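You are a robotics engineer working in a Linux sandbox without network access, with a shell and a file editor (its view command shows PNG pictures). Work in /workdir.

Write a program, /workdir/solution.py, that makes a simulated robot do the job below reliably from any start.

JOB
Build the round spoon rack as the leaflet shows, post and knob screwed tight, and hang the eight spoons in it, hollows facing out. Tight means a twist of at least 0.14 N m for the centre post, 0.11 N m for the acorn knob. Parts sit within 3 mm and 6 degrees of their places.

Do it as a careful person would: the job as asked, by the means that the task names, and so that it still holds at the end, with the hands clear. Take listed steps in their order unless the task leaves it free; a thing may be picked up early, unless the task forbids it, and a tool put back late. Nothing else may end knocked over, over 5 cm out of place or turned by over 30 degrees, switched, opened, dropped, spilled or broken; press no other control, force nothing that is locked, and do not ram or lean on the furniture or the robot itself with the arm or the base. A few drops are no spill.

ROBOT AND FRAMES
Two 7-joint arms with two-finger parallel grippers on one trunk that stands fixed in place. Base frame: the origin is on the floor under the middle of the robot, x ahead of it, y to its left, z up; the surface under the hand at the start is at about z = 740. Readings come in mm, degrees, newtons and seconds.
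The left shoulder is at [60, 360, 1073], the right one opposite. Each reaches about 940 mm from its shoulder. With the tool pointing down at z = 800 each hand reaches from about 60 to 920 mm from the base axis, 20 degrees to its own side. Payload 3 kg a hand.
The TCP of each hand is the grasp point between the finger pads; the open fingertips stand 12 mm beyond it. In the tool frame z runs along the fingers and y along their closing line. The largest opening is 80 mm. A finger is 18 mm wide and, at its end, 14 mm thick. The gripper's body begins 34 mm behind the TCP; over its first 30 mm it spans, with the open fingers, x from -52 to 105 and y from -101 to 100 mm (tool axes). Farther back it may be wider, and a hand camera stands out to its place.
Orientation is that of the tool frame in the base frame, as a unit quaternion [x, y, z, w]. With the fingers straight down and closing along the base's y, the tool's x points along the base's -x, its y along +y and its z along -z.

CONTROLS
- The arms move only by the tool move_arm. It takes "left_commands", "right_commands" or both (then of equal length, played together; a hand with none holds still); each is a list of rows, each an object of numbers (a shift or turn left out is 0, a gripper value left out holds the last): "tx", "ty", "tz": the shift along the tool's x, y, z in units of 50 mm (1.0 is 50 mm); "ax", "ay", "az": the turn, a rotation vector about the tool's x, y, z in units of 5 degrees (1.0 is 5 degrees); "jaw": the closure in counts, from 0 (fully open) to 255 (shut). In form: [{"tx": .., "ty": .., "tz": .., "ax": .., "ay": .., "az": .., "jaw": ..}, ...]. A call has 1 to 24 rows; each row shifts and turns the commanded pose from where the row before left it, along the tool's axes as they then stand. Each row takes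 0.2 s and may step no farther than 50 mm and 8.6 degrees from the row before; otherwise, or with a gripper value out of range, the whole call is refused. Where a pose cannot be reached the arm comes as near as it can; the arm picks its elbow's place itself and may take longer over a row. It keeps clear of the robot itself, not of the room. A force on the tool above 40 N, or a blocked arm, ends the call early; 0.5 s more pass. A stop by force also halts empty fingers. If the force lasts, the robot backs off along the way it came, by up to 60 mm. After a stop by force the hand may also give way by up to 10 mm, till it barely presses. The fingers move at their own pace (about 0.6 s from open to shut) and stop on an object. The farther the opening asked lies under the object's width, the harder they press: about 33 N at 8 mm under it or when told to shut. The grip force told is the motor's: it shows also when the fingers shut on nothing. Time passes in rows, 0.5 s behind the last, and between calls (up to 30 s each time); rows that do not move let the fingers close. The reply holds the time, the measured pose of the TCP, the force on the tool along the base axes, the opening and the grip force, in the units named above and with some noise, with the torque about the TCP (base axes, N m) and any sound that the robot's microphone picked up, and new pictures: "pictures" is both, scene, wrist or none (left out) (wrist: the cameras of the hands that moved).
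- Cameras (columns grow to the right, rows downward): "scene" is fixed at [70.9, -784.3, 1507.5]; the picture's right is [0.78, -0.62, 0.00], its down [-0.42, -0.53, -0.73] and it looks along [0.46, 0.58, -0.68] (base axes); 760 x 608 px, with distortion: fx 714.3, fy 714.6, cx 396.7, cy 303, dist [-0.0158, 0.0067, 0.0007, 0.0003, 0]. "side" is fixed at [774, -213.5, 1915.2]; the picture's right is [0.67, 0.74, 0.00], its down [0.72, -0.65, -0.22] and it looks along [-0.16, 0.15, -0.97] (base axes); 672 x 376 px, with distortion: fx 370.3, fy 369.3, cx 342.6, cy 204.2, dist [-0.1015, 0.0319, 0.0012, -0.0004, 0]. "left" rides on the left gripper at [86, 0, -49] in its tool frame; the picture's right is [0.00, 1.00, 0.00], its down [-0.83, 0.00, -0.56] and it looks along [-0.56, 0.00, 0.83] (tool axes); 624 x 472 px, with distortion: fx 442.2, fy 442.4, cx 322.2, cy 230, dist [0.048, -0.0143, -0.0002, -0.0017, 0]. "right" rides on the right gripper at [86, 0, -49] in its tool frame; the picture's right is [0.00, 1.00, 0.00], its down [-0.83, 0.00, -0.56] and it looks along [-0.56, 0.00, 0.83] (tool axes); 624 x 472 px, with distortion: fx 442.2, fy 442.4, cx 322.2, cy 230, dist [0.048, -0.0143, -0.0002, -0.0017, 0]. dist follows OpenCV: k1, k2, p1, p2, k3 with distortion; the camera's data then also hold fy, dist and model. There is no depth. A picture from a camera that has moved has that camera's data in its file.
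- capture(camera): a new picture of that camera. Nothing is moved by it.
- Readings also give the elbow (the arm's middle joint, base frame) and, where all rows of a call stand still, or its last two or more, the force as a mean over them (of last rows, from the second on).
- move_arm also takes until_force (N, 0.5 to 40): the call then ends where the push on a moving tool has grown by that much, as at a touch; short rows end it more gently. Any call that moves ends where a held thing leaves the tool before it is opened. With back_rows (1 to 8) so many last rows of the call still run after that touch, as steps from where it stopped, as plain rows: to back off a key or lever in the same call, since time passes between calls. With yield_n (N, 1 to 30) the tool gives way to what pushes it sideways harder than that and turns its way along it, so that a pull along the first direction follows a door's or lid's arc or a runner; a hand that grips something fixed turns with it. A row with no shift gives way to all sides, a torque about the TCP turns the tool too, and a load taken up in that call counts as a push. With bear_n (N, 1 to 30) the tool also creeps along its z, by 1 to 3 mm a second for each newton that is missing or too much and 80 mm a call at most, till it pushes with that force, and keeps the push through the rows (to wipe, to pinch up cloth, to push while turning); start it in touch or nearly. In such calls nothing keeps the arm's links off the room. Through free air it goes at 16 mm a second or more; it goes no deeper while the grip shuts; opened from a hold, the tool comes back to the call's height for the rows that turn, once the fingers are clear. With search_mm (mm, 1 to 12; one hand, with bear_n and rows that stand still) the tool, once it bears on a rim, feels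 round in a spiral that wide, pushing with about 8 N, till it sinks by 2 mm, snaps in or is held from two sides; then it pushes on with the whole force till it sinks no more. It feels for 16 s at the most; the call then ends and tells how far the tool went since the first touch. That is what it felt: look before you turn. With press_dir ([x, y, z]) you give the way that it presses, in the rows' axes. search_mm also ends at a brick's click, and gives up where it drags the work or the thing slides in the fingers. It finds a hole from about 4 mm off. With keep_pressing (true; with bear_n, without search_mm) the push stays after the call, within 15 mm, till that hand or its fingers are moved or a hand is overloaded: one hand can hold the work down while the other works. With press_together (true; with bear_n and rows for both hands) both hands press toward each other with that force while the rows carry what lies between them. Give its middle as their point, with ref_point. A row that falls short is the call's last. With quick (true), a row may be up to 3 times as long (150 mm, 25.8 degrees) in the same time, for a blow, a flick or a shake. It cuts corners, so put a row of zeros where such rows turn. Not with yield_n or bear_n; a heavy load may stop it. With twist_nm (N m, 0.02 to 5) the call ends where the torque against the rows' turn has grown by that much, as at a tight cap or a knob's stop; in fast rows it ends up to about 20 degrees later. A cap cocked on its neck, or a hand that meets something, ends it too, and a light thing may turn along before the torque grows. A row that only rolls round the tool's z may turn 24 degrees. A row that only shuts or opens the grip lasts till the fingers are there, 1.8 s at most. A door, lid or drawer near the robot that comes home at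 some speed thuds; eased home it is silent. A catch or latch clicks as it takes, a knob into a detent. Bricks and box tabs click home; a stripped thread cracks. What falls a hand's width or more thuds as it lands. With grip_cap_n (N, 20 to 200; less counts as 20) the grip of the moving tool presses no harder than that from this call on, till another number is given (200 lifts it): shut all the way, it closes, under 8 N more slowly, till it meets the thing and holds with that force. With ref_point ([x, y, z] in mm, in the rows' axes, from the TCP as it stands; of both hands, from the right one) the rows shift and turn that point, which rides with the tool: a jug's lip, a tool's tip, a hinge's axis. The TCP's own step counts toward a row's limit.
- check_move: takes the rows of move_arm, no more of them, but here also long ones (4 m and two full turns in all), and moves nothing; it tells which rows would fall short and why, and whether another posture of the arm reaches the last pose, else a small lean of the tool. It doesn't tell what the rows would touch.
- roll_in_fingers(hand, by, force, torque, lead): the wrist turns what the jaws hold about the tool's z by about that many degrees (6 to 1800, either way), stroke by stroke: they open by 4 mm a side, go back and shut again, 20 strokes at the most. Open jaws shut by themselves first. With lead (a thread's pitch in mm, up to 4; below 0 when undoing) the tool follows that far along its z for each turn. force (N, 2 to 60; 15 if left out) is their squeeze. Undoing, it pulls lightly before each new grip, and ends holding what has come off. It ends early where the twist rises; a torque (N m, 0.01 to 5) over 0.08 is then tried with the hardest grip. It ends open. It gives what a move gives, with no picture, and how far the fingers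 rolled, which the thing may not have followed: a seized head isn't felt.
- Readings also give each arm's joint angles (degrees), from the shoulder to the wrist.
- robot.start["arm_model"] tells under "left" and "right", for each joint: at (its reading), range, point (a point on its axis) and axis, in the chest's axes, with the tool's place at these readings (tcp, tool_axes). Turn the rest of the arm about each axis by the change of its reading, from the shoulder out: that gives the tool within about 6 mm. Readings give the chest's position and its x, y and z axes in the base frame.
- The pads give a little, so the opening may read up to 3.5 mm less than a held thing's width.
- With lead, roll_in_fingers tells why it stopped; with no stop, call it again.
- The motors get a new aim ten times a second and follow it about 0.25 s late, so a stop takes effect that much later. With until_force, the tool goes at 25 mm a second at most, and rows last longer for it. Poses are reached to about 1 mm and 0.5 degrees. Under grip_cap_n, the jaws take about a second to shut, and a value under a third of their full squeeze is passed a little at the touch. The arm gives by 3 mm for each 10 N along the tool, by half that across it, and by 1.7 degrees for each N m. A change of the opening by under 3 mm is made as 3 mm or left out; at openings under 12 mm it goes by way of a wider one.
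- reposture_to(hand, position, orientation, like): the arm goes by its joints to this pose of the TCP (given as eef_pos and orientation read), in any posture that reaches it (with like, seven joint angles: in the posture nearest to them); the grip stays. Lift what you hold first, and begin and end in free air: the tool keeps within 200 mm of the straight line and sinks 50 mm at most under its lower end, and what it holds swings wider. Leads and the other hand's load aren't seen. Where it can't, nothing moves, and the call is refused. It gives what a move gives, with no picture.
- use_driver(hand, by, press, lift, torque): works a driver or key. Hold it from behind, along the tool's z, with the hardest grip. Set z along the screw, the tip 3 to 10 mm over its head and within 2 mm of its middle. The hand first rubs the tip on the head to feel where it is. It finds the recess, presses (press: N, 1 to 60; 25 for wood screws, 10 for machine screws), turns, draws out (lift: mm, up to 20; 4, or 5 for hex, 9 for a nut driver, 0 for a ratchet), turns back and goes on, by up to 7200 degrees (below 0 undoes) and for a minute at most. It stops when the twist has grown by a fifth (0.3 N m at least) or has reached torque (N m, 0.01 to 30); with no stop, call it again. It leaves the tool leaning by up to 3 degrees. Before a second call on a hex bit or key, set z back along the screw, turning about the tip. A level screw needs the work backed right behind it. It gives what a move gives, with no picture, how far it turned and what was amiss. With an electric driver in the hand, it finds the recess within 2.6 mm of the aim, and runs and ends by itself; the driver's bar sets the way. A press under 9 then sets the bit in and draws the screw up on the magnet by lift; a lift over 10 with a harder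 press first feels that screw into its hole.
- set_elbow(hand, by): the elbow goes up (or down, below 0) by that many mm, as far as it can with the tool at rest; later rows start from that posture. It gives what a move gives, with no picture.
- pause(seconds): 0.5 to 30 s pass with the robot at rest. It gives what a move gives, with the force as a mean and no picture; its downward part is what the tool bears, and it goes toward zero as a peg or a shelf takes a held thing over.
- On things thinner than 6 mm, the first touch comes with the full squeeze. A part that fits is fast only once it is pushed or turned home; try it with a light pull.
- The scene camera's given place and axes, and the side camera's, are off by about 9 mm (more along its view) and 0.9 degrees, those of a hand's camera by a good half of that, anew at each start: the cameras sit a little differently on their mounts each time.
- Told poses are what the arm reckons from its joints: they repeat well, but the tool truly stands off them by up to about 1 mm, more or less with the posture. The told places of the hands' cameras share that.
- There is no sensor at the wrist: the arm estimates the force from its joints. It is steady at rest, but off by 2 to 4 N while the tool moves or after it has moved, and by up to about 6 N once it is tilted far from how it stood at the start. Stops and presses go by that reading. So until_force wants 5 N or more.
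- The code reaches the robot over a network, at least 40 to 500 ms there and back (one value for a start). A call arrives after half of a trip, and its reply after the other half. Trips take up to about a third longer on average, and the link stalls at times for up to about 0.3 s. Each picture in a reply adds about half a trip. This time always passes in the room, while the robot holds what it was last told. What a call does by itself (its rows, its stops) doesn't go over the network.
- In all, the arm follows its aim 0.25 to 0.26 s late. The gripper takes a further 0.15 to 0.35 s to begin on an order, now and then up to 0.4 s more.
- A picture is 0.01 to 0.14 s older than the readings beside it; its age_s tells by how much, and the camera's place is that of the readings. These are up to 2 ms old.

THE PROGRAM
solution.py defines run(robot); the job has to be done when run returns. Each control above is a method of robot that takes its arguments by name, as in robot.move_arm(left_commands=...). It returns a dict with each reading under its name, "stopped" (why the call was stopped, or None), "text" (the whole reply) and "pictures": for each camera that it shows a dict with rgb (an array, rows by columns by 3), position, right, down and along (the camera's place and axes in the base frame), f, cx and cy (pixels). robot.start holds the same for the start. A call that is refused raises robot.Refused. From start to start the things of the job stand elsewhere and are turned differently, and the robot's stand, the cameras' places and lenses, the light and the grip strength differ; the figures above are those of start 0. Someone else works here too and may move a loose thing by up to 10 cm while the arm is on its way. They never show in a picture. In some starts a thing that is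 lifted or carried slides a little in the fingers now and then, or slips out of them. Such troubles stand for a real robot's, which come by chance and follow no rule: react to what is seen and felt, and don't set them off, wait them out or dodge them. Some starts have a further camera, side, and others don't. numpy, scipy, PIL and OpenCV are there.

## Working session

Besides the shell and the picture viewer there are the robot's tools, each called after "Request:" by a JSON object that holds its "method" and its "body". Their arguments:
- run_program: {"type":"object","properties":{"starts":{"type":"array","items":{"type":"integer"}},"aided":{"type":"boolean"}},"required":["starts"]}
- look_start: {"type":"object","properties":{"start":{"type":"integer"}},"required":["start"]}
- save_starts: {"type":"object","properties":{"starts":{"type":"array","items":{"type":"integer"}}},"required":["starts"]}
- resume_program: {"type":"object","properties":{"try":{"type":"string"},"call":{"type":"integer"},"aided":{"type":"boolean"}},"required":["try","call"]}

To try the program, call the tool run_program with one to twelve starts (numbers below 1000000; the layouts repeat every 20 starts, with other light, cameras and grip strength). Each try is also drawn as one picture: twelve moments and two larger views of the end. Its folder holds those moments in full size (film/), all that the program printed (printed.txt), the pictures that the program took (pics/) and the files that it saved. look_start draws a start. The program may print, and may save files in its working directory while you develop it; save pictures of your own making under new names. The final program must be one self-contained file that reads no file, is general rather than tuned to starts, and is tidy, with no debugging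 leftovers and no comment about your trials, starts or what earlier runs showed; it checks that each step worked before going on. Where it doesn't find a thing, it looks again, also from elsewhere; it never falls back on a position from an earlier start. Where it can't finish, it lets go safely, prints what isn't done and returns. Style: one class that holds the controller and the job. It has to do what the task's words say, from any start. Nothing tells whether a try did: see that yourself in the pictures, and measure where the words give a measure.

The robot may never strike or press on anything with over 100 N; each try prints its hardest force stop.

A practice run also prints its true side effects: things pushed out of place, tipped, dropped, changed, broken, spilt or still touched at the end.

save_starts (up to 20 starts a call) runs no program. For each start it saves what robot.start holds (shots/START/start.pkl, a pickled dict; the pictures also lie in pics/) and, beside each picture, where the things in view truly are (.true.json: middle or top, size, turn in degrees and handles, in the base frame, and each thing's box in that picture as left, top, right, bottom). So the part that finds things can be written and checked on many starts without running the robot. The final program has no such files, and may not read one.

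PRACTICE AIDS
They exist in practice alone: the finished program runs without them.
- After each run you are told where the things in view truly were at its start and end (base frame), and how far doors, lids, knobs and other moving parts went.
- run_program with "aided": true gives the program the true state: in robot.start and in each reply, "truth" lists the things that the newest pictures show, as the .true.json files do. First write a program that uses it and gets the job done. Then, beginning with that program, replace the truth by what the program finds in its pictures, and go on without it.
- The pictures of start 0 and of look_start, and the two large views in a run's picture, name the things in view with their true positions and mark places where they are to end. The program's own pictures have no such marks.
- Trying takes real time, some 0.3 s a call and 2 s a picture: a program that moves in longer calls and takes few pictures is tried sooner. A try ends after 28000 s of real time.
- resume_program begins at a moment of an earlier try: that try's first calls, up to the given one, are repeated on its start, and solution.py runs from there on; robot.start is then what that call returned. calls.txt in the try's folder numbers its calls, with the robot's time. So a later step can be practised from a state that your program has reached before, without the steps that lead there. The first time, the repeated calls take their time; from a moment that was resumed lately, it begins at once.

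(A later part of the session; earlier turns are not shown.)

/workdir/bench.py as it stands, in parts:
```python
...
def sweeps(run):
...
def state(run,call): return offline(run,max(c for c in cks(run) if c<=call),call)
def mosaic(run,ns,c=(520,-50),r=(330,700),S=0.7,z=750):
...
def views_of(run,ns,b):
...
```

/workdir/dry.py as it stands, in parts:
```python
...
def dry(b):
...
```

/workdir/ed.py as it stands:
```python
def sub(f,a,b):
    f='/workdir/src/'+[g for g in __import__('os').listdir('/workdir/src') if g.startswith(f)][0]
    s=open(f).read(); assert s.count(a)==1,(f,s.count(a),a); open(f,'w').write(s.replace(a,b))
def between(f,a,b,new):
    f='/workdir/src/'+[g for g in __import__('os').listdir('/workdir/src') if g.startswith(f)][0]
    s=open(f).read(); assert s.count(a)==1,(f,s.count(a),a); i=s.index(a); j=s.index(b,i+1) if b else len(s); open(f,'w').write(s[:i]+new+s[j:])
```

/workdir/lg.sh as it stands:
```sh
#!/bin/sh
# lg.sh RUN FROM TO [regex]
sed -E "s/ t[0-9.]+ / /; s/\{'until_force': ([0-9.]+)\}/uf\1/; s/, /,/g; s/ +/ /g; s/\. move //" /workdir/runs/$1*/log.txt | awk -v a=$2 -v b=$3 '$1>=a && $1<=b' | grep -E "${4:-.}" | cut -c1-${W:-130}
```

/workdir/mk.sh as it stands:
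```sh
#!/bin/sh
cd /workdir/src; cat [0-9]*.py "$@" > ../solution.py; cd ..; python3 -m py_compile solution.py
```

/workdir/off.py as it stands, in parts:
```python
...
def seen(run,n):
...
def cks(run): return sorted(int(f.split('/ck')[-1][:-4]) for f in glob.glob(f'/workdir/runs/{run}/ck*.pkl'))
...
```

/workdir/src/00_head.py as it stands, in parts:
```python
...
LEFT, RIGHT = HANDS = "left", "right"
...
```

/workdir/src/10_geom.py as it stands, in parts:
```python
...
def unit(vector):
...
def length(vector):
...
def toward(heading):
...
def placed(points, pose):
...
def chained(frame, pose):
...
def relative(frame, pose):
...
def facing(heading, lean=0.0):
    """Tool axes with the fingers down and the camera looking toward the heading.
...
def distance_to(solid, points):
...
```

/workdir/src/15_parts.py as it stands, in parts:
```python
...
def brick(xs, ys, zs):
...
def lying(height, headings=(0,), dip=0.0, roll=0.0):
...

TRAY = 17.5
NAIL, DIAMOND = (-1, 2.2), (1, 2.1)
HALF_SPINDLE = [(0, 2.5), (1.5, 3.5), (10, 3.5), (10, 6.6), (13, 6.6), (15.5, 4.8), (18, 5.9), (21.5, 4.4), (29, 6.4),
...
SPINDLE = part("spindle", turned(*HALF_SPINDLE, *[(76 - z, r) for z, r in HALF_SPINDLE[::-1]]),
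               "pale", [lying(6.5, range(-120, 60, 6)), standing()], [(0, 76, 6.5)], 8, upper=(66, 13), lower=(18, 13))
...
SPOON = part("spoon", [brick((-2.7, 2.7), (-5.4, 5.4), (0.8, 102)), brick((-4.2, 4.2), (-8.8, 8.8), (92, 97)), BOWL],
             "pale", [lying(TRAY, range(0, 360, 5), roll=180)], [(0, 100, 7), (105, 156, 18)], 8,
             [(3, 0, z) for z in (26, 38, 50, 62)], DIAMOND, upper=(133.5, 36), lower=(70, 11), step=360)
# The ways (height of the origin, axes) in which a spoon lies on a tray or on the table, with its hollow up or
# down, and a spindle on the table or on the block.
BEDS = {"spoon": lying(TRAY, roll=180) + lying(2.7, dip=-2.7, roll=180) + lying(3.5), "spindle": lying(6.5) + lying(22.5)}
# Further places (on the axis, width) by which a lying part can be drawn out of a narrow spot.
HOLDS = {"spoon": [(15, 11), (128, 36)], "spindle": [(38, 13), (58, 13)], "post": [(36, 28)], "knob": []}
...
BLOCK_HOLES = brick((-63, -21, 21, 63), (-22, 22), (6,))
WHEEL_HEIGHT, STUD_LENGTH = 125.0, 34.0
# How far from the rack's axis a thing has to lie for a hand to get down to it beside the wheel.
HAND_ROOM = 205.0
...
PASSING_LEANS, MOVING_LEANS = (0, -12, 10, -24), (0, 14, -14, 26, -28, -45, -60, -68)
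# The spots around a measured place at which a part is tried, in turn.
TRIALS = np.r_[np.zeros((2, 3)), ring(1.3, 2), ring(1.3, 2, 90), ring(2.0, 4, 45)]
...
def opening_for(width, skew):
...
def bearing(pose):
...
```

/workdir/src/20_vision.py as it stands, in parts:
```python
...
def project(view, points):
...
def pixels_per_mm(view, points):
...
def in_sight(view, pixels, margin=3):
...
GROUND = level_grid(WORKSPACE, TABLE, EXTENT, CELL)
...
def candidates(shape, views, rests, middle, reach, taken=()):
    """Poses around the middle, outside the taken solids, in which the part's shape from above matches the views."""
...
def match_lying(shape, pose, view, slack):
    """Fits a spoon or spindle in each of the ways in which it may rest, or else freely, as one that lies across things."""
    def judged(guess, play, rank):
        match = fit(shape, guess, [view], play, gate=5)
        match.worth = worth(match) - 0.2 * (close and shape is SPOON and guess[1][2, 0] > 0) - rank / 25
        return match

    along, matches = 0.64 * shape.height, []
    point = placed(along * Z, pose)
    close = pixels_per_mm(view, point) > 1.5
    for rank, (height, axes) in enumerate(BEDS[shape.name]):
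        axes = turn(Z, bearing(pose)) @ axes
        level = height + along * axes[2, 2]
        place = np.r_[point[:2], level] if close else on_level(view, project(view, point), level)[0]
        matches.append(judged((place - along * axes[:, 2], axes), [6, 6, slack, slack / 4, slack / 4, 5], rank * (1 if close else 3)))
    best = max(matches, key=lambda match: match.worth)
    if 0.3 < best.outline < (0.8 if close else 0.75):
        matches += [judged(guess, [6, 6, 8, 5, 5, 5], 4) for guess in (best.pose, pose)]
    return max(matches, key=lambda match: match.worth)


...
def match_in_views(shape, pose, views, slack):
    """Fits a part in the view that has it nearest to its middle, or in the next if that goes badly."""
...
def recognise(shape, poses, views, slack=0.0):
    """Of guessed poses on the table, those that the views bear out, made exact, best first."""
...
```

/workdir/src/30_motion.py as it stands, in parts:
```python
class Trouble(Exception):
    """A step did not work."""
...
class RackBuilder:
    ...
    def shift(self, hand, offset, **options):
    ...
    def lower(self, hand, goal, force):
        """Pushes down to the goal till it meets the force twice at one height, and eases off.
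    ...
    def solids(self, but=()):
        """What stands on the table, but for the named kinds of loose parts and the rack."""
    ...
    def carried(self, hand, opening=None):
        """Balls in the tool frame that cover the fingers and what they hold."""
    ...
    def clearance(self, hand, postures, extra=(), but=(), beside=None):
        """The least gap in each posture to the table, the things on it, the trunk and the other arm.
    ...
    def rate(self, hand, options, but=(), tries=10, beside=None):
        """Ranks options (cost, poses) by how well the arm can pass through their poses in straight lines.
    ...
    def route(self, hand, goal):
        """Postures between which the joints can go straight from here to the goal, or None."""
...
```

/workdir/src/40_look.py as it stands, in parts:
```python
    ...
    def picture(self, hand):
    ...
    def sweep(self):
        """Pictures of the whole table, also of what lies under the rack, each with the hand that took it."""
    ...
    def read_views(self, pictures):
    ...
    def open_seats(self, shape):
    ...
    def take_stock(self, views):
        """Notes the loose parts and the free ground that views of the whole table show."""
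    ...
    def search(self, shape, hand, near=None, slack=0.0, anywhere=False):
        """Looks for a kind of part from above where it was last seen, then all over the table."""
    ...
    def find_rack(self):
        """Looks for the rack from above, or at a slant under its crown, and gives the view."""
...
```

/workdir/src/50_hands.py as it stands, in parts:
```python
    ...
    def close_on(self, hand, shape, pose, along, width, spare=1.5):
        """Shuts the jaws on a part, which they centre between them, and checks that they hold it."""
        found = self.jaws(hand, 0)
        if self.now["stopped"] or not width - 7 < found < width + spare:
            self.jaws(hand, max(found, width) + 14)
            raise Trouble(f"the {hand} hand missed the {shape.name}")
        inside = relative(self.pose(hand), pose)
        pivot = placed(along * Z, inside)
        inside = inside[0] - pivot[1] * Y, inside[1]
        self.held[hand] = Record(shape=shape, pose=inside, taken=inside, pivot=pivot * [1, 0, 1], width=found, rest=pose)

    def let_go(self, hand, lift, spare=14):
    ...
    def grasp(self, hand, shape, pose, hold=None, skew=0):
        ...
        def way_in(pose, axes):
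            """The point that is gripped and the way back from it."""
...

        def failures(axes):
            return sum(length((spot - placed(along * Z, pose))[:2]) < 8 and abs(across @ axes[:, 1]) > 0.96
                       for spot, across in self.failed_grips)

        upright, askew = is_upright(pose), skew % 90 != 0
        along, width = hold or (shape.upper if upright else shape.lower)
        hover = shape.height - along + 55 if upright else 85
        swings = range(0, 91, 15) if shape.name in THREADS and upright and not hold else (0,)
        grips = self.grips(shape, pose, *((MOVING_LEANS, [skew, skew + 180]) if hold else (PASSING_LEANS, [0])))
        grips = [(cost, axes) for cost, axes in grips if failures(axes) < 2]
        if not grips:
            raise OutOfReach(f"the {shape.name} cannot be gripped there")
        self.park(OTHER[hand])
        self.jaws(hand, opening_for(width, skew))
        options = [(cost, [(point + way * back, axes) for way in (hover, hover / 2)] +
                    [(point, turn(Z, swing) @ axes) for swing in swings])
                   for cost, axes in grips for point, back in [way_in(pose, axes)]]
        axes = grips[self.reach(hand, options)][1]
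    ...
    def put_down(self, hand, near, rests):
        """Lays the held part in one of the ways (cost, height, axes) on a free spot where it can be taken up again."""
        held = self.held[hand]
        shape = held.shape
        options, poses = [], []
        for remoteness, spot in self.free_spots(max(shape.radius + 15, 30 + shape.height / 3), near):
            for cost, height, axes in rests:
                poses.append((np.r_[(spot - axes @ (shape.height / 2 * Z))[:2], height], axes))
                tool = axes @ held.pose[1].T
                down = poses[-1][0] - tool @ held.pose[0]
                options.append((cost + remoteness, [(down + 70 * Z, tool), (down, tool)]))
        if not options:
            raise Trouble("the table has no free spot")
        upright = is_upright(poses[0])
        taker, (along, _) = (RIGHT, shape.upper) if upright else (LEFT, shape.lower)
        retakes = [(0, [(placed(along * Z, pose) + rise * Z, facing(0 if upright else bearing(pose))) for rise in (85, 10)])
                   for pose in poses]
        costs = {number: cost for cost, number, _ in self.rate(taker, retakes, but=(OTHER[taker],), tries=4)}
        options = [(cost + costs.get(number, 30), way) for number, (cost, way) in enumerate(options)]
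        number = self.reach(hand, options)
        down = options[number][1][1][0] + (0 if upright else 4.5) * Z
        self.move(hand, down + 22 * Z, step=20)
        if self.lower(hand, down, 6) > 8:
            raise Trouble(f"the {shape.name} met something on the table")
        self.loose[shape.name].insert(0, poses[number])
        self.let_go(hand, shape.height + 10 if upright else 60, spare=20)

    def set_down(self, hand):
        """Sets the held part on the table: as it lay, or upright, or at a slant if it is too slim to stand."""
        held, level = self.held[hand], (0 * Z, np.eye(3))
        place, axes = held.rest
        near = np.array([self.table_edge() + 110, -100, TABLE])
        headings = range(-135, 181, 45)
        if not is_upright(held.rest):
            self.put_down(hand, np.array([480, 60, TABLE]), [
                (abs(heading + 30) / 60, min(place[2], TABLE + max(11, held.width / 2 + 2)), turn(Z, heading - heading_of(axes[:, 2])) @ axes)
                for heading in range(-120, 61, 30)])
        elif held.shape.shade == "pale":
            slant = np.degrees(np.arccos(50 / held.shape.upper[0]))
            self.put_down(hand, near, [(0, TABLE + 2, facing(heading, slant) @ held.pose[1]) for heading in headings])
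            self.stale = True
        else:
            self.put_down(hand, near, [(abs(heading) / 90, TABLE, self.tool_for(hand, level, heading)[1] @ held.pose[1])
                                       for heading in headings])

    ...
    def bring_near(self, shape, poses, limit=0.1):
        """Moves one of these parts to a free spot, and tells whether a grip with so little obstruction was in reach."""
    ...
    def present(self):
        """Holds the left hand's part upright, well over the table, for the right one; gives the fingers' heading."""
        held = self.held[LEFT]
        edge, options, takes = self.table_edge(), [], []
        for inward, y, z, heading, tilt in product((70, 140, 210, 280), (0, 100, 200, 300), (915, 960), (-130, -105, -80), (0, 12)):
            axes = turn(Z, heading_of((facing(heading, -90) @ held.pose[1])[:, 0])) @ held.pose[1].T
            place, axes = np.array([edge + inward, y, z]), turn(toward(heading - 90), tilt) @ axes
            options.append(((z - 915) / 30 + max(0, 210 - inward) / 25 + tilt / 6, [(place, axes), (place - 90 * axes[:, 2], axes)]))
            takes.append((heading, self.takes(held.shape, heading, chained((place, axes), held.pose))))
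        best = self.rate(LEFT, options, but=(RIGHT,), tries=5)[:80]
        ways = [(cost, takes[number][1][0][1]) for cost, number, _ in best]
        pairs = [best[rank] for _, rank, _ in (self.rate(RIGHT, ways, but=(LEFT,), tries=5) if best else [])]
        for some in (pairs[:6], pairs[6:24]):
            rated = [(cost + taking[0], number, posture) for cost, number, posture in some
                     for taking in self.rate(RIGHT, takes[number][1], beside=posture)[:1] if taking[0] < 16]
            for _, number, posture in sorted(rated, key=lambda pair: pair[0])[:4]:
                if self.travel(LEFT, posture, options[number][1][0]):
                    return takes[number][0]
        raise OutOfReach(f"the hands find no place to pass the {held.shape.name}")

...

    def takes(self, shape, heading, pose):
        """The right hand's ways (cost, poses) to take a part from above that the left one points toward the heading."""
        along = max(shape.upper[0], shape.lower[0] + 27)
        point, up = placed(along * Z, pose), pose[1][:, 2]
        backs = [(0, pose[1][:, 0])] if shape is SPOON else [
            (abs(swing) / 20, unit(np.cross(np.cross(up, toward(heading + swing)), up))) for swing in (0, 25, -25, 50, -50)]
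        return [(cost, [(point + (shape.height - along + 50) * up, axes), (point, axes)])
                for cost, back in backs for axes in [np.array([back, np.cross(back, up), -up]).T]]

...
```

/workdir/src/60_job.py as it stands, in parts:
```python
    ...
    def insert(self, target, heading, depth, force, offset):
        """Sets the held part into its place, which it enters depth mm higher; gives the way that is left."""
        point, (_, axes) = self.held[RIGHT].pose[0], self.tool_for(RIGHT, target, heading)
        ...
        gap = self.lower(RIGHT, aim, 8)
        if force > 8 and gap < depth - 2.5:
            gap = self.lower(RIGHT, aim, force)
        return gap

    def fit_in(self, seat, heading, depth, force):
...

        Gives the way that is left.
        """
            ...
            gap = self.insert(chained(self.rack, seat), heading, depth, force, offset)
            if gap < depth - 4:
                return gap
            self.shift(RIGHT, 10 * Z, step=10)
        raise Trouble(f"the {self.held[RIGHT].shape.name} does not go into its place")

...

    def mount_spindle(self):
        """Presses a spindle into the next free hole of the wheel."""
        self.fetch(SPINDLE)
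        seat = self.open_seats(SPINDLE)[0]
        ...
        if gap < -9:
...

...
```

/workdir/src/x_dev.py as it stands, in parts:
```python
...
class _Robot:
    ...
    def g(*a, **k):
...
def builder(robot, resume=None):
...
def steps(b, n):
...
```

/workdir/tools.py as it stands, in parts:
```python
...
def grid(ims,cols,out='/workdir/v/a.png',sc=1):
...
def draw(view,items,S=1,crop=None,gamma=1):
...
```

View /workdir/v/a.png

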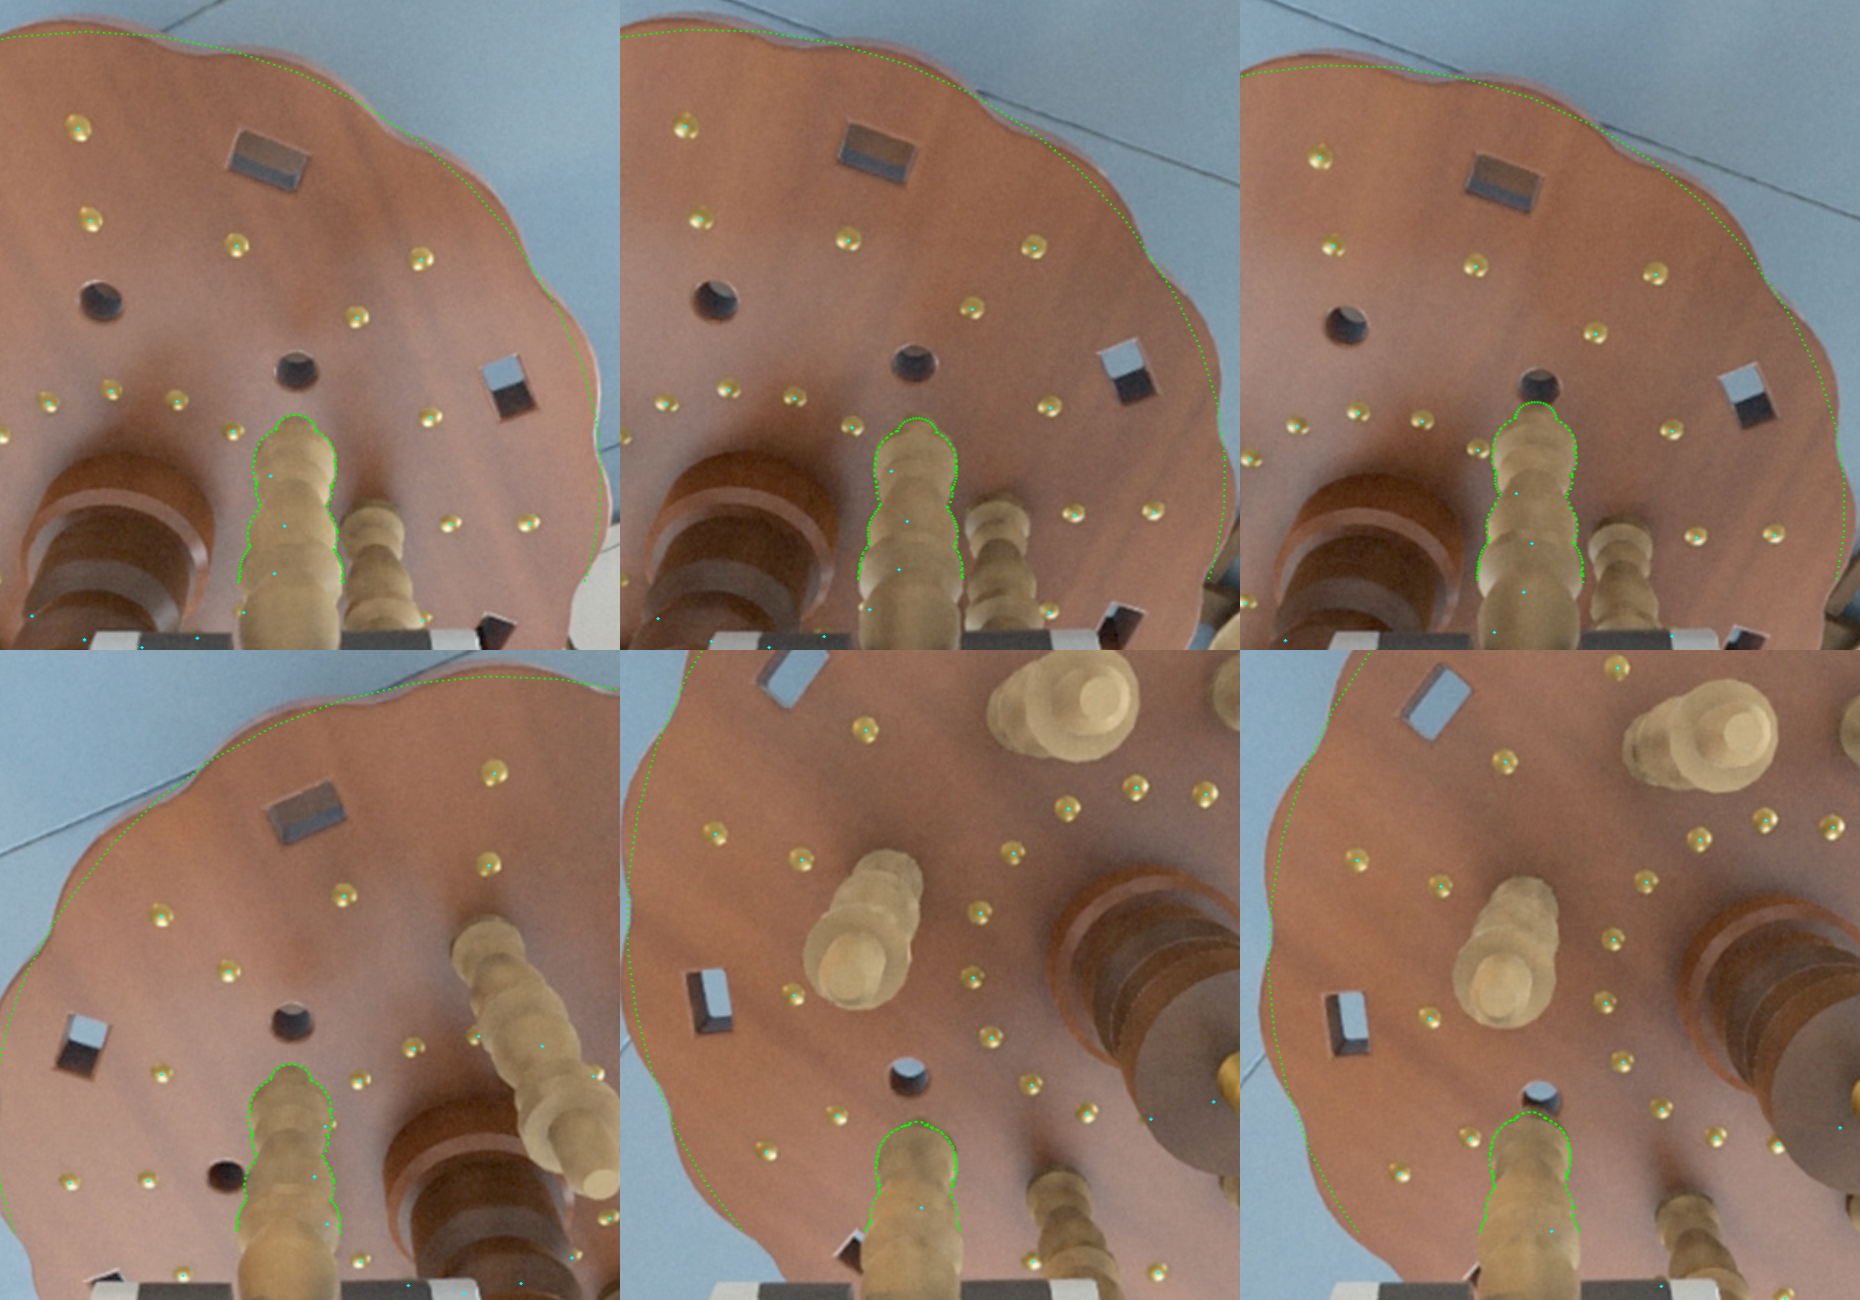

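```bash
cd /workdir && n=$(grep -n -m1 '! hand_over' runs/048_start125/log.txt | cut -d: -f1); sed -n "$((n-32)),$((n))p" runs/048_start125/log.txt | sed -E "s/ t[0-9.]+ / /; s/, /,/g; s/ +/ /g" | cut -c1-150; echo; n=$(grep -n -m1 '! home_in' runs/048_start130/log.txt | cut -d: -f1); sed -n "$((n-8)),$((n+30))p" runs/048_start130/log.txt | grep -v '!' | sed -E "s/ t[0-9.]+ / /; s/, /,/g; s/ +/ /g" | cut -c1-150; echo;  W=150 ./lg.sh 048_start129 78 88
```

```text
 821 . repo l [453.6,231.9,845.0] F[1.2,2.0,2.1] Tz0.11 w22.0 q[7,5,11,154,-3,21,19] 
 823 . move l [453.1,231.8,815.7] F[1.5,0.7,1.4] Tz0.06 w22.0 q[12,11,5,153,-4,16,19] 
 823 > home_in left [0.0,0.0,0.0] [453.3,232.0,760.0] <x178.6 z[0.0,0.0,-57.3]> (14,6)
 824 . move l [453.3,231.7,774.2] F[0.5,1.3,2.6] Tz0.06 w22.0 q[14,19,3,152,-6,10,21] {'until_force': 14} 
 825 . move l [453.0,232.2,766.2] F[1.1,0.5,1.5] Tz0.05 w22.0 q[14,20,3,151,-6,8,21] {'until_force': 14} 
 825 < home_in = [453.5,232.0,760.0]
 826 . move l [453.9,231.7,760.4] F[0.6,1.6,2.4] Tz0.14 w22.0 q[14,22,2,151,-6,8,22] {'until_force': 10} 
 826 > close_on left spoon ([383.3,233.6,757.5],<x149.8 z[57.3,-1.4,0.0]>) 70 11 1.50
 827 . move l [453.9,231.7,760.4] F[0.7,1.7,2.5] Tz0.14 w10.0 q[14,22,2,151,-6,8,22] 
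 828 . move l [453.2,232.0,789.9] F[1.1,1.2,-0.3] Tz-0.16 w10.0 q[13,16,4,152,-5,12,20] 
 829 . move l [453.6,232.2,825.2] F[1.3,1.7,0.8] Tz-0.01 w10.0 q[12,9,6,153,-3,18,19] 
 829 < pick = True
 829 > hand_over
 830 . move r [330.2,-560.6,1149.8] F[-0.5,0.0,0.2] Tz-0.15 w56.0 q[-20,-42,-13,144,-9,77,-28] 
 830 > present
 831 . repo l [579.2,143.9,905.4] F[0.5,-0.6,-0.2] Tz0.06 w10.0 q[-2,40,11,95,41,94,-93] 
 832 . repo l [608.0,199.7,915.2] F[1.5,-3.3,1.2] Tz-0.09 w10.0 q[-9,55,8,79,53,117,-140] 
 832 < present = -130
 833 > see_load left view833
 833 < see_load = {pose=([606.1,196.8,844.3],<x49.9 z[1.0,1.3,57.3]>) marks=2 outline=0.88 worth=1.08}
 833 > set_down left
 833 > put_down left [480.0,60.0,740.0] ((1.50,751.00,<x31.1 z[-28.6,-49.6,0.0]>),(1.00,751.00,<x61.1 z[0.0,-57.3,0.0]>),(0.50,751.00,<x91.1 z[28.6,-4
 834 . repo l [667.4,241.6,844.5] F[0.5,-0.6,1.8] Tz0.25 w10.0 q[-5,50,9,78,22,87,-79] 
 835 . repo l [805.6,307.0,822.3] F[0.3,0.9,1.2] Tz0.01 w10.0 q[-2,55,9,72,-10,56,-21] 
 836 . move l [805.6,306.9,779.3] F[0.4,0.4,2.5] Tz-0.01 w10.0 q[-2,59,8,70,-10,53,-21] 
 836 > lower left [805.7,307.3,756.9] 6
 837 . move l [805.7,307.2,753.5] F[0.2,-0.2,1.8] Tz0.15 w10.0 q[-1,62,8,68,-10,51,-21] {'until_force': 6} 
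 838 . move l [805.8,307.3,753.6] F[0.2,0.1,1.7] Tz0.16 w10.0 q[-1,62,8,68,-10,51,-21] 
 838 < lower = -3.30
 838 > let_go left 60 spare=20
 839 . move l [805.8,307.3,753.6] F[0.2,0.1,1.9] Tz0.16 w30.0 q[-1,62,8,68,-10,51,-21] 
 840 . move l [806.1,307.4,813.4] F[1.2,-0.1,1.0] Tz0.01 w30.0 q[-2,56,9,71,-9,55,-21] 
 840 ! hand_over OutOfReach the right hand finds no way to [608. 200. 978.]

 46 > pick knob
 46 > grasp left knob ([396.4,-30.8,756.0],<x-23.0 z[-52.2,22.1,-8.0]>)
 47 . move l [452.3,250.2,845.9] F[-0.6,-0.1,0.6] Tz0.26 w46.0 q[10,14,4,135,6,58,9] 
 48 . repo l [393.3,-29.9,843.5] F[-0.4,2.0,-0.3] Tz0.2 w46.0 q[29,18,19,134,-12,29,-145] 
 50 . move l [394.1,-29.6,813.3] F[-0.7,0.1,1.3] Tz0.19 w46.0 q[31,23,17,134,-15,25,-143] 
 50 > home_in left [0.0,0.0,0.0] [394.4,-29.6,758.1] <x-23.0 z[0.0,0.0,-57.3]> (14,6)
 51 . move l [394.7,-29.8,773.8] F[-1.3,2.1,5.5] Tz0.08 w45.8 q[32,29,14,132,-19,21,-140] {'until_force': 14} 
 52 . move l [395.4,-29.5,770.5] F[-0.1,0.2,0.5] Tz-0.02 w46.0 q[32,29,14,132,-19,20,-140] {'until_force': 14} STOP stopped in row 3 (left hand): the 
 52 > back_off
 53 . move l [395.3,-29.2,840.4] F[-0.8,-1.2,-0.8] Tz-0.02 w46.0 q[27,19,21,135,-13,28,-145] 
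 53 < attempt = False
 53 wall 290 cpu 49 {'reposture_to': 68,'capture': 27,'move_arm': 21}
 53 > attempt mount_wheel
 53 > mount_wheel
 53 > make_room
 53 > upend knob
 53 > fetch knob
 53 > pick knob
 53 > grasp left knob ([397.2,-30.8,756.0],<x-23.0 z[-52.2,22.1,-8.0]>)
 54 . move l [395.2,-29.4,840.2] F[-0.8,-1.0,-0.8] Tz-0.02 w46.0 q[27,19,21,135,-13,28,-145] 
 55 . repo l [394.5,-29.8,843.1] F[-0.8,-0.3,-0.7] Tz-0.01 w46.0 q[34,18,15,135,-9,28,-147] 
 57 . move l [394.2,-29.6,902.7] F[-1.2,0.1,-2.0] Tz0.11 w46.0 q[31,10,18,135,-5,36,-150] 
 57 > search knob left [379.8,-23.4,753.4]
 58 . repo l [423.2,-23.4,1011.4] F[-0.5,-0.4,-0.1] Tz0.09 w46.0 q[30,16,10,106,18,86,34] 
 59 > back_off
 59 < attempt = False

 78 . repo r [330.0,-560.3,1150.0] F[-0.6,1.2,0.6] Tz-0.21 w44.4 q[-20,-42,-13,144,-8,77,-28] 
 79 l [330.3,560.3,1150.6] F[1.2,-0.3,-1.1] Tz-0.01 w45.8 q[-21,-42,-12,144,-8,77,-28] 
 80 . repo l [573.6,334.5,1054.5] F[0.3,-0.5,0.3] Tz0.15 w45.8 q[4,-5,1,127,-10,58,-85] 
 81 . repo l [517.2,-72.6,840.9] F[0.7,-0.6,0.1] Tz0.05 w45.8 q[28,33,16,109,-14,40,-139] 
 83 l [517.6,-71.5,811.9] F[0.1,-1.0,1.5] Tz0.07 w45.8 q[28,37,15,108,-15,37,-139] 
 83 > home_in left [0.0,0.0,0.0] [517.3,-71.6,756.5] <x-12.1 z[0.0,0.0,-57.3]> (14,6)
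 84 l [517.0,-71.5,770.8] F[-0.5,-0.6,0.3] Tz0.02 w45.8 q[29,42,14,107,-17,33,-138] uf14 
 85 l [517.4,-71.4,762.4] F[0.3,-0.5,0.0] Tz0.08 w45.8 q[30,43,14,107,-17,33,-138] uf14 
 85 < home_in = [517.5,-71.8,756.5]
 86 l [517.7,-71.4,757.1] F[-0.3,-0.2,-0.1] Tz0.15 w45.8 q[30,43,14,106,-18,32,-138] uf10 
 86 > close_on left post ([523.2,-72.8,754.0],<x167.9 z[-56.0,12.0,0.0]>) 6 28 1.50
 87 l [517.4,-71.4,756.1] F[0.2,-0.5,1.3] Tz0.11 w0.0 q[30,44,14,106,-18,32,-138] 
 88 l [517.5,-71.6,756.7] F[0.1,0.0,-0.1] Tz0.02 w42.2 q[30,44,14,106,-18,32,-138] 
 88 ! close_on Trouble the left hand missed the post
 88 ! grasp Trouble the left hand missed the post
 88 ! pick Trouble the left hand missed the post
 88 ! fetch Trouble the left hand missed the post
 88 ! upend Trouble the left hand missed the post
 88 ! make_room Trouble the left hand missed the post
 88 ! mount_wheel Trouble the left hand missed the post
 88 > back_off
```

```bash
cd /workdir && cat >> bench.py <<'EOF'
def ppose(s):
    m=re.search(r'\((\[.*?\]),<x(\S+) z(\[.*?\])>',s); p=np.array(eval(m[1])); z=unit(np.array(eval(m[3]))); x=toward(float(m[2])); x=unit(np.cross(np.cross(z,x),z)); return p,np.array([x,np.cross(z,x),z]).T
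EOF
cat > t.py <<'EOF'
exec(open('dry.py').read().split("if __name__")[0])
run='048_start125'; b=state(run,833)
pose=ppose('([606.1,196.8,844.3],<x49.9 z[1.0,1.3,57.3]>)'); ins=relative(b.pose(LEFT),pose)
b.held[LEFT]=Record(shape=SPOON,pose=ins,taken=ins,width=10)
o=b.takes(SPOON,-130,pose); 
for i in range(3):
    r=b.rate(RIGHT,o); print(r)
    for c,n,q in r: print(b.clearance(RIGHT,q[None],b.carried(RIGHT)),b.route(RIGHT,q))
print(b.rate(RIGHT,o,but=(LEFT,)))
EOF
python3 t.py; grep -h '< present' runs/048*/log.txt | awk '{print $NF}' | sort | uniq -c;  grep -h -B1 '< present' runs/048_start12[15]/log.txt | grep repo | sed -E "s/ t[0-9.]+ / /; s/, /,/g; s/ +/ /g"
```

```text
[]
[]
[]
[]
     18 -105
     88 -130
     10 -80
 75 . repo l [508.2,99.7,914.9] F[0.2,-2.2,-2.6] Tz-0.1 w25.1 q[-9,35,15,123,79,94,-156] 
 131 . repo l [438.3,100.3,915.3] F[-0.4,-1.4,-1.7] Tz0.06 w25.5 q[3,15,7,152,109,84,-168] 
 771 . repo l [438.1,99.5,915.2] F[1.1,-2.2,-1.4] Tz-0.19 w9.7 q[8,32,1,120,62,104,-156] 
 809 . repo l [437.5,99.4,914.5] F[1.1,-1.4,-1.2] Tz-0.09 w9.7 q[1,33,9,120,60,100,-154] 
 848 . repo l [438.5,99.7,914.7] F[1.0,-1.7,-0.6] Tz-0.21 w10.1 q[-1,27,12,124,56,92,-152] 
 887 . repo l [437.9,99.5,914.8] F[-0.1,-1.6,-1.4] Tz-0.07 w9.9 q[-16,35,26,121,54,94,-150] 
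 960 . repo l [438.1,99.9,915.0] F[-1.8,-1.7,0.3] Tz0.07 w10.1 q[0,27,12,124,57,91,-152] 
 998 . repo l [508.1,100.0,914.8] F[1.3,-2.5,-0.3] Tz-0.1 w9.9 q[-9,42,19,106,55,100,-146] 
1037 . repo l [438.3,200.3,914.5] F[0.1,-1.1,-0.6] Tz0.0 w9.9 q[-13,30,12,122,48,102,-156] 
1076 . repo l [438.0,199.7,915.6] F[0.6,-1.8,-2.2] Tz-0.07 w9.9 q[-20,31,18,123,46,100,-154] 
 61 . repo l [538.5,-0.1,915.1] F[3.6,-2.2,2.3] Tz-0.09 w26.8 q[-3,54,23,92,62,99,-139] 
 115 . repo l [538.2,-0.3,914.5] F[3.1,-0.9,-0.3] Tz0.02 w25.8 q[8,36,10,115,88,84,-150] 
 714 . repo l [537.7,99.9,915.5] F[2.9,-2.1,1.1] Tz0.03 w10.0 q[-2,44,10,99,58,105,-145] 
 754 . repo l [538.4,199.8,915.3] F[1.3,-2.1,0.6] Tz-0.02 w10.0 q[-6,44,4,99,52,113,-149] 
 793 . repo l [538.1,99.4,960.4] F[2.3,-2.2,1.6] Tz-0.14 w10.0 q[1,39,7,101,61,108,-142] 
 832 . repo l [608.0,199.7,915.2] F[1.5,-3.3,1.2] Tz-0.09 w10.0 q[-9,55,8,79,53,117,-140] 
 880 . repo l [538.1,100.1,915.4] F[3.7,-2.2,1.0] Tz-0.14 w10.0 q[0,44,8,99,59,106,-145] 
 952 . repo l [538.4,200.0,915.8] F[3.1,-1.9,1.6] Tz-0.3 w10.0 q[-13,44,13,99,49,110,-147] 
 990 . repo l [468.0,100.0,914.7] F[2.8,-0.5,1.3] Tz0.05 w10.0 q[2,34,7,115,59,100,-152] 
1029 . repo l [608.0,200.3,914.9] F[3.1,-2.1,1.5] Tz-0.15 w10.0 q[-7,53,6,81,53,115,-141] 
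1077 . repo l [538.1,199.6,915.3] F[3.1,-1.4,1.0] Tz-0.02 w10.0 q[-19,44,19,101,45,105,-145] 
1116 . repo l [538.4,199.6,915.2] F[4.0,-2.1,1.1] Tz-0.26 w10.0 q[-32,49,35,102,37,98,-139] 
```

```bash
cd /workdir && python3 - <<'EOF'
exec(open('ed.py').read())
sub('50','''        if self.lower(hand, down, 6) > 8:
            raise Trouble(f"the {shape.name} met something on the table")
        self.loose[shape.name].insert(0, poses[number])
        self.let_go(hand, shape.height + 10 if upright else 60, spare=20)
''','''        early = self.lower(hand, down, 6) > 8
        if early and not held.bumped:
            held.bumped = True
            self.room = np.minimum(self.room, length(GROUND - placed(shape.middle, poses[number])))
            self.shift(hand, 50 * Z, step=15)
            return self.put_down(hand, near, rests)
        self.loose[shape.name].insert(0, poses[number])
        self.let_go(hand, shape.height + 10 if upright else 60, spare=20)
        if early:
            self.stale = True
            raise Trouble(f"the {shape.name} met the table sooner than it should")
''')
sub('50','''        self.held[hand] = Record(shape=shape, pose=inside, taken=inside, pivot=pivot * [1, 0, 1], width=found, rest=pose)''',
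'''        self.held[hand] = Record(shape=shape, pose=inside, taken=inside, pivot=pivot * [1, 0, 1], width=found, rest=pose,
                                 bumped=False)''')
sub('50','''        """Lays the held part in one of the ways (cost, height, axes) on a free spot where it can be taken up again."""''',
'''        """Lays the held part in one of the ways (cost, height, axes) on a free spot where it can be taken up again.

        A part that touches down early at two spots has turned in the fingers; it is let go where it touches.
        """''')
sub('50','self.takes(held.shape, heading, chained((place, axes), held.pose))','self.takes(held.shape, heading, chained((place, axes), held.pose), 80)')
sub('50','def takes(self, shape, heading, pose):','def takes(self, shape, heading, pose, hover=50):')
sub('50','(shape.height - along + 50) * up','(shape.height - along + hover) * up')
sub('50','max(0, 210 - inward) / 25 + tilt / 6','max(0, 210 - inward) / 25 + y / 150 + tilt / 6')
sub('60','if force > 8 and gap < depth - 2.5:','if force > 8 and gap < ENTERED * depth:')
sub('60','''            if gap < depth - 4:
                return gap
            self.shift(RIGHT, 10 * Z, step=10)''','''            if gap < ENTERED * depth:
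                return gap
            self.shift(RIGHT, (depth - gap + 8) * Z, step=10)''')
sub('15','''# The spots around a measured''','''# A part has entered its place once no more than this share of the way in is left.
ENTERED = 0.6
# The spots around a measured''')
EOF
cat > t.py <<'EOF'
exec(open('bench.py').read())
ims=[]
for run in ('048_start129','047_start58'):
    ns=sweeps(run)[-1]; b=state(run,ns[0]); ims.append(mosaic(run,ns,b.rack[0],(130,130),2,883)) if 0 else None
    vs=views_of(run,ns,b)
    for v in vs:
        c=project(v,b.rack[0])
        if in_sight(v,c,-40):
            r=int(125*pixels_per_mm(v,b.rack[0])); im=np.pad(v.picture['rgb'],((400,400),(400,400),(0,0)))[int(c[1])+400-r:int(c[1])+400+r,int(c[0])+400-r:int(c[0])+400+r]
            ims.append(cv2.resize(im,(380,380)))
    print(run,len(ims))
grid(ims,5)
EOF
python3 t.py
```

```text
048_start129 6
047_start58 10
```

View /workdir/v/a.png

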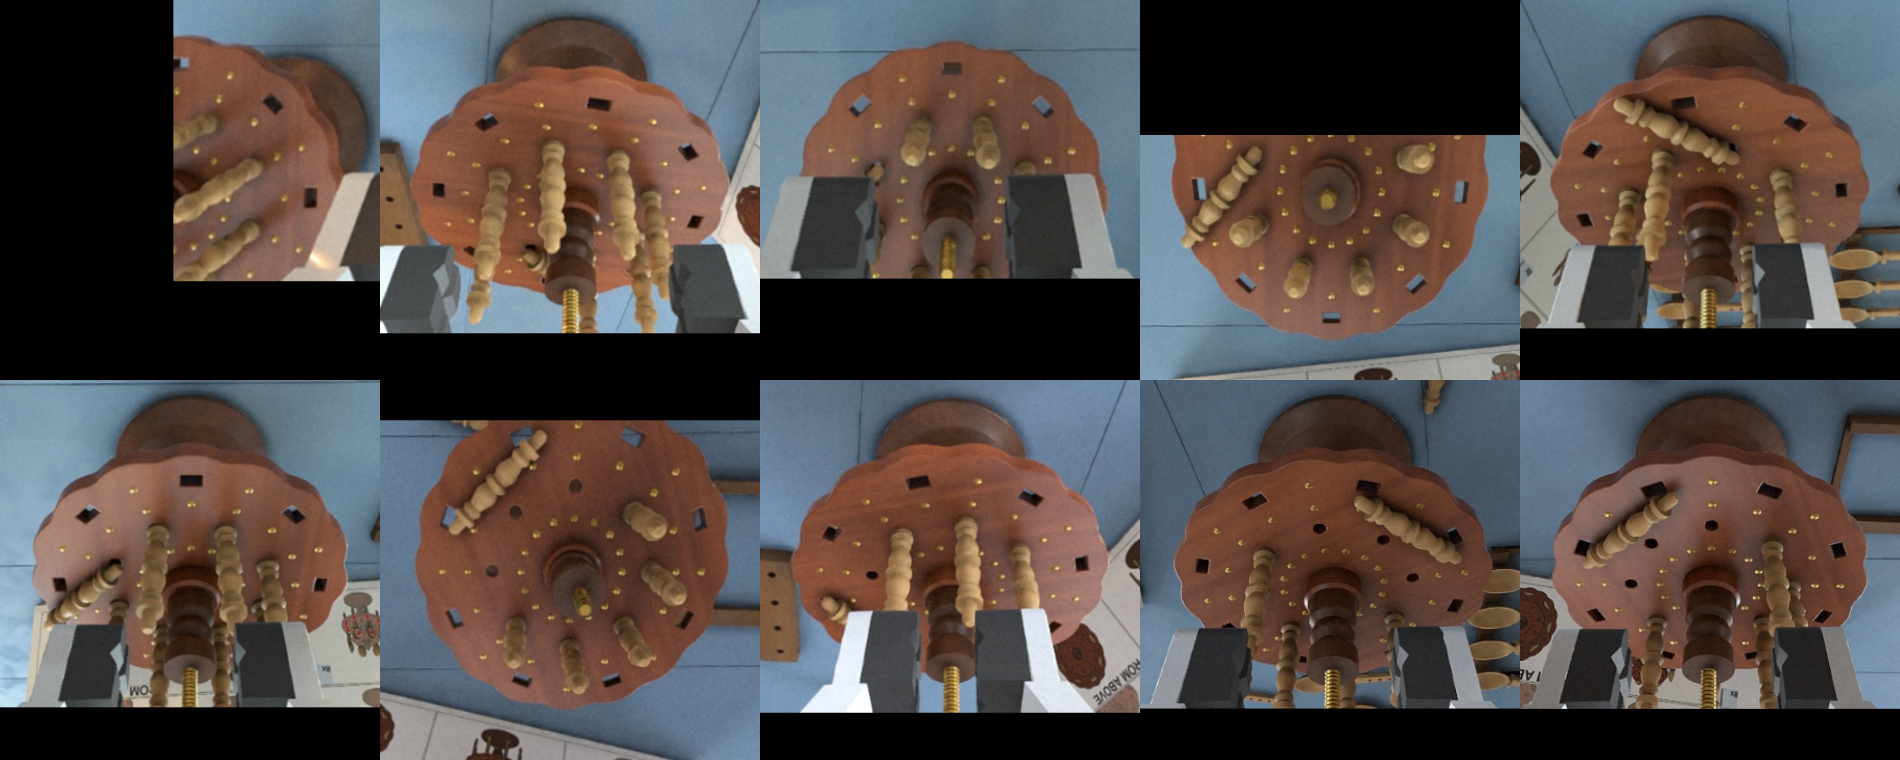

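```bash
cd /workdir && cat > t.py <<'EOF'
exec(open('bench.py').read())
b=state('048_start129',600); arm=b.arm[RIGHT]
loc=(arm.centre[arm.link==6]-arm.tcp)@arm.tool; r=arm.radius[arm.link==6]
for lean in (0,14,26,35,45,50,60,68,-14,-24,-28,-45,-60,-68):
    ax=facing(0,lean); h0=1.5+np.abs(ax[2])@(9,0,12); z=(loc@ax.T)[:,2]+h0-r; print(lean,round(z.min(),1),loc[z.argmin()].round())
EOF
python3 t.py; grep -n "LEANS\|-45" old/src_047/*.py | head
```

```text
0 46.5 [ -0. -41. -55.]
14 40.9 [-36.  -0. -58.]
26 30.6 [-36.  -0. -58.]
35 21.4 [-36.  -0. -58.]
45 9.9 [-36.  -0. -58.]
50 3.8 [-36.  -0. -58.]
60 -8.9 [-36.  -0. -58.]
68 -19.3 [-36.  -0. -58.]
-14 29.1 [ 93.  -0. -59.]
-24 11.2 [ 93.  -0. -59.]
-28 3.8 [ 93.  -0. -59.]
-45 -28.7 [ 93.  -0. -59.]
-60 -56.7 [ 93.  -0. -59.]
-68 -70.8 [ 93.  -0. -59.]
old/src_047/50_hands.py:155:            grips = self.grips(shape, pose, (0, 14, -14, 26, -28, -45, -60, -68), np.add.outer((0, 180), skews).ravel())
old/src_047/x4.py:6:                               (370,-330,0,40),(370,-330,0,-40),(350,-330,0,70),(350,-330,0,-70),(330,-330,15,40),(330,-330,15,-40),(370,-230,0,0),(340,-230,0,0),(370,-450,0,0),(340,-500,0,0)]:
```

```bash
cd /workdir && python3 - <<'EOF'
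exec(open('ed.py').read())
sub('15','(0, 14, -14, 26, -28, -45, -60, -68)','(0, 14, -14, 28, -26, 40, 48, 62)')
sub('15','''# down, and a spindle on the table or on the block.
BEDS = {"spoon": lying(TRAY, roll=180) + lying(2.7, dip=-2.7, roll=180) + lying(3.5), "spindle": lying(6.5) + lying(22.5)}
''','''# down, and a spindle on the table, on the block or on the mounted wheel.
ON_WHEEL = lying(WHEEL_HEIGHT + 18.5, range(0, 180, 6))
BEDS = {"spoon": lying(TRAY, roll=180) + lying(2.7, dip=-2.7, roll=180) + lying(3.5),
        "spindle": lying(6.5) + lying(22.5) + ON_WHEEL[:1]}
''')
sub('15','WHEEL_HEIGHT, STUD_LENGTH = 125.0, 34.0\n','')
sub('15','TRAY = 17.5\n','TRAY, WHEEL_HEIGHT, STUD_LENGTH = 17.5, 125.0, 34.0\n')
sub('20','''    for rank, (height, axes) in enumerate(BEDS[shape.name]):''','''    for rank, (height, axes) in enumerate(bed for bed in BEDS[shape.name] if abs(bed[0] - point[2]) < 70):''')
sub('50','''        def failures(axes):
            return sum(length((spot - placed(along * Z, pose))[:2]) < 8 and abs(across @ axes[:, 1]) > 0.96
                       for spot, across in self.failed_grips)
''','''        def promising(axes):
            """Whether the grip has not failed twice, and the fingers get to it without touching the rack."""
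            point, back = way_in(pose, axes)
            failures = sum(length((spot - point)[:2]) < 8 and abs(across @ axes[:, 1]) > 0.96
                           for spot, across in self.failed_grips)
            fingers = placed(brick((0,), np.outer((-1, 1), opening_for(width, skew) / 2 + 7).ravel(), range(3, -90, -10)), (point, axes))
            return failures < 2 and all(distance_to(solid, fingers).min() > 10 for solid in self.solids(but=self.loose))
''')
sub('50','if failures(axes) < 2]','if promising(axes)]')
sub('50','TABLE + max(11, held.width / 2 + 2)','TABLE + max(11, held.shape.lower[1] / 2 + 2)')
sub('60','''    def mount_spindle(self):
        """Presses a spindle into the next free hole of the wheel."""
''','''    def clear_wheel(self):
        """Takes a spindle off the wheel that has fallen onto it, if one is missing from the table."""
        if self.stale:
            self.take_stock(self.read_views(self.sweep()))
        if len(self.loose["spindle"]) < len(self.open_seats(SPINDLE)):
            view = self.find_rack()
            view.screens = []
            self.bring_near(SPINDLE, recognise(SPINDLE, candidates(SPINDLE, [view], ON_WHEEL, self.rack[0], 100), [view]))

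    def mount_spindle(self):
        """Presses a spindle into the next free hole of the wheel."""
        if not any(self.held.values()):
            self.clear_wheel()
''')
EOF
cat > t.py <<'EOF'
exec(open('dry.py').read().split("if __name__")[0])
ims=[]
for run,n in (('048_start129',465),('047_start58',None)):
    if n is None:
        ns=sweeps(run)[-1]; b=state(run,ns[0]); v=min(views_of(run,ns,b),key=lambda v:length((v.position-b.rack[0])[:2])); b.failed_grips=[]
    else: b=state(run,n+5); v=seen(run,n)
    v.screens=[]; c=candidates(SPINDLE,[v],ON_WHEEL,b.rack[0],100); print([round(match_in_views(SPINDLE,p,[v],0).outline,2) for p in c])
    f=recognise(SPINDLE,c,[v]); print(run,len(b.built),[(placed(38*Z,p),bearing(p)) for p in f]); ims.append(draw(v,[(SPINDLE,p) for p in f],1))
    dry(b); t0=time.time()
    try: print(b.bring_near(SPINDLE,f))
    except Got as g: print(run,g.args[0],g.args[2][0],g.args[2][1][:,2],g.args[2][1][:,1],time.time()-t0)
EOF
python3 t.py
```

```text
[np.float64(0.88), np.float64(0.41)]
048_start129 10 [(array([ 563.17, -270.55,  883.5 ]), np.float64(136.4298976018724))]
048_start129 right [ 592.56 -298.51  974.4 ] [-0.18  0.17 -0.97] [0.69 0.72 0.  ] 0.2092885971069336
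[np.float64(0.94)]
047_start58 8 [(array([564.81,  32.58, 883.5 ]), np.float64(134.14289107775653))]
047_start58 left [536.17   4.79 967.97] [ 0.34  0.33 -0.88] [ 0.7  -0.72  0.  ] 1.3152210712432861
```

```bash
cd /workdir && python3 -c "
exec(open('bench.py').read())
print(cks('048_start129'))"; cat > src/x8.py <<'EOF'
def run(robot):
    t = robot.start['time']
    b = builder(robot, ('048_start129', 462) if t > 400 else ('048_start120', 76))
    for h in b.held.values():
        if h: h.bumped = False
    steps(b, 3 if t > 400 else 2)
EOF
./mk.sh x_dev.py x8.py; sed -n '462,464p' runs/048_start129/calls.txt | cut -c1-100
```

```text
[0, 46, 89, 95, 148, 176, 245, 269, 293, 321, 345, 370, 405, 428, 462, 465, 491, 516, 541, 566, 591, 616, 641, 666, 691]
462 675.6 s move_arm
463 677.4 s reposture_to
464 678.6 s reposture_to
```

Request:
{"method": "resume_program", "body": {"try": "048_start120", "call": 76}}

```text
start 120: the program ran to its end; ended at 388 s after 135 calls; force stops 0; side effects: none; picture: runs/049_start120/film.png
truly, at the start (base frame, mm): spoon rack foot middle [692.0, -95.0, 819.0], turned 74.0 degrees; large spoon wheel middle [703.0, -312.0, 753.0], turned -96.0 degrees; small crown wheel middle [563.0, -565.0, 751.0], turned 16.0 degrees; boxwood spindle middle [498.0, -210.0, 784.0], turned -99.0 degrees; boxwood spindle middle [491.0, -252.0, 784.0], turned -99.0 degrees; boxwood spindle middle [484.0, -293.0, 784.0], turned -99.0 degrees; boxwood spindle middle [478.0, -335.0, 784.0], turned -99.0 degrees; boxwood spindle middle [541.0, -218.0, 784.0], turned -99.0 degrees; boxwood spindle middle [535.0, -259.0, 784.0], turned -99.0 degrees; boxwood spindle middle [528.0, -300.0, 784.0], turned -99.0 degrees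; boxwood spindle middle [521.0, -342.0, 784.0], turned -99.0 degrees; boxwood spoon middle [529.0, 280.0, 756.0], turned -81.0 degrees; boxwood spoon middle [538.0, 223.0, 756.0], turned -81.0 degrees; boxwood spoon middle [547.0, 165.0, 756.0], turned -81.0 degrees; boxwood spoon middle [555.0, 108.0, 756.0], turned -81.0 degrees; boxwood spoon middle [853.0, 296.0, 756.0], turned -127.0 degrees
truly, at the end (base frame, mm): spoon rack foot middle [692.0, -95.0, 819.0], turned 74.0 degrees; large spoon wheel middle [692.0, -95.0, 878.0], turned -113.0 degrees; small crown wheel middle [563.0, -565.0, 751.0], turned 16.0 degrees; boxwood spindle middle [498.0, -210.0, 784.0], turned -99.0 degrees; boxwood spindle middle [491.0, -252.0, 784.0], turned -99.0 degrees; boxwood spindle middle [484.0, -293.0, 784.0], turned -99.0 degrees; boxwood spindle middle [478.0, -335.0, 784.0], turned -99.0 degrees; boxwood spindle middle [541.0, -218.0, 784.0], turned -99.0 degrees; boxwood spindle middle [535.0, -259.0, 784.0], turned -99.0 degrees; boxwood spindle middle [528.0, -300.0, 784.0], turned -99.0 degrees; boxwood spindle middle [521.0, -342.0, 784.0], turned -99.0 degrees; boxwood spoon middle [529.0, 280.0, 756.0], turned -81.0 degrees; boxwood spoon middle [538.0, 223.0, 756.0], turned -81.0 degrees; boxwood spoon middle [547.0, 165.0, 756.0], turned -81.0 degrees; boxwood spoon middle [555.0, 108.0, 756.0], turned -81.0 degrees; boxwood spoon middle [853.0, 296.0, 756.0], turned -127.0 degrees
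Trouble: the knob met the table sooner than it should.
```

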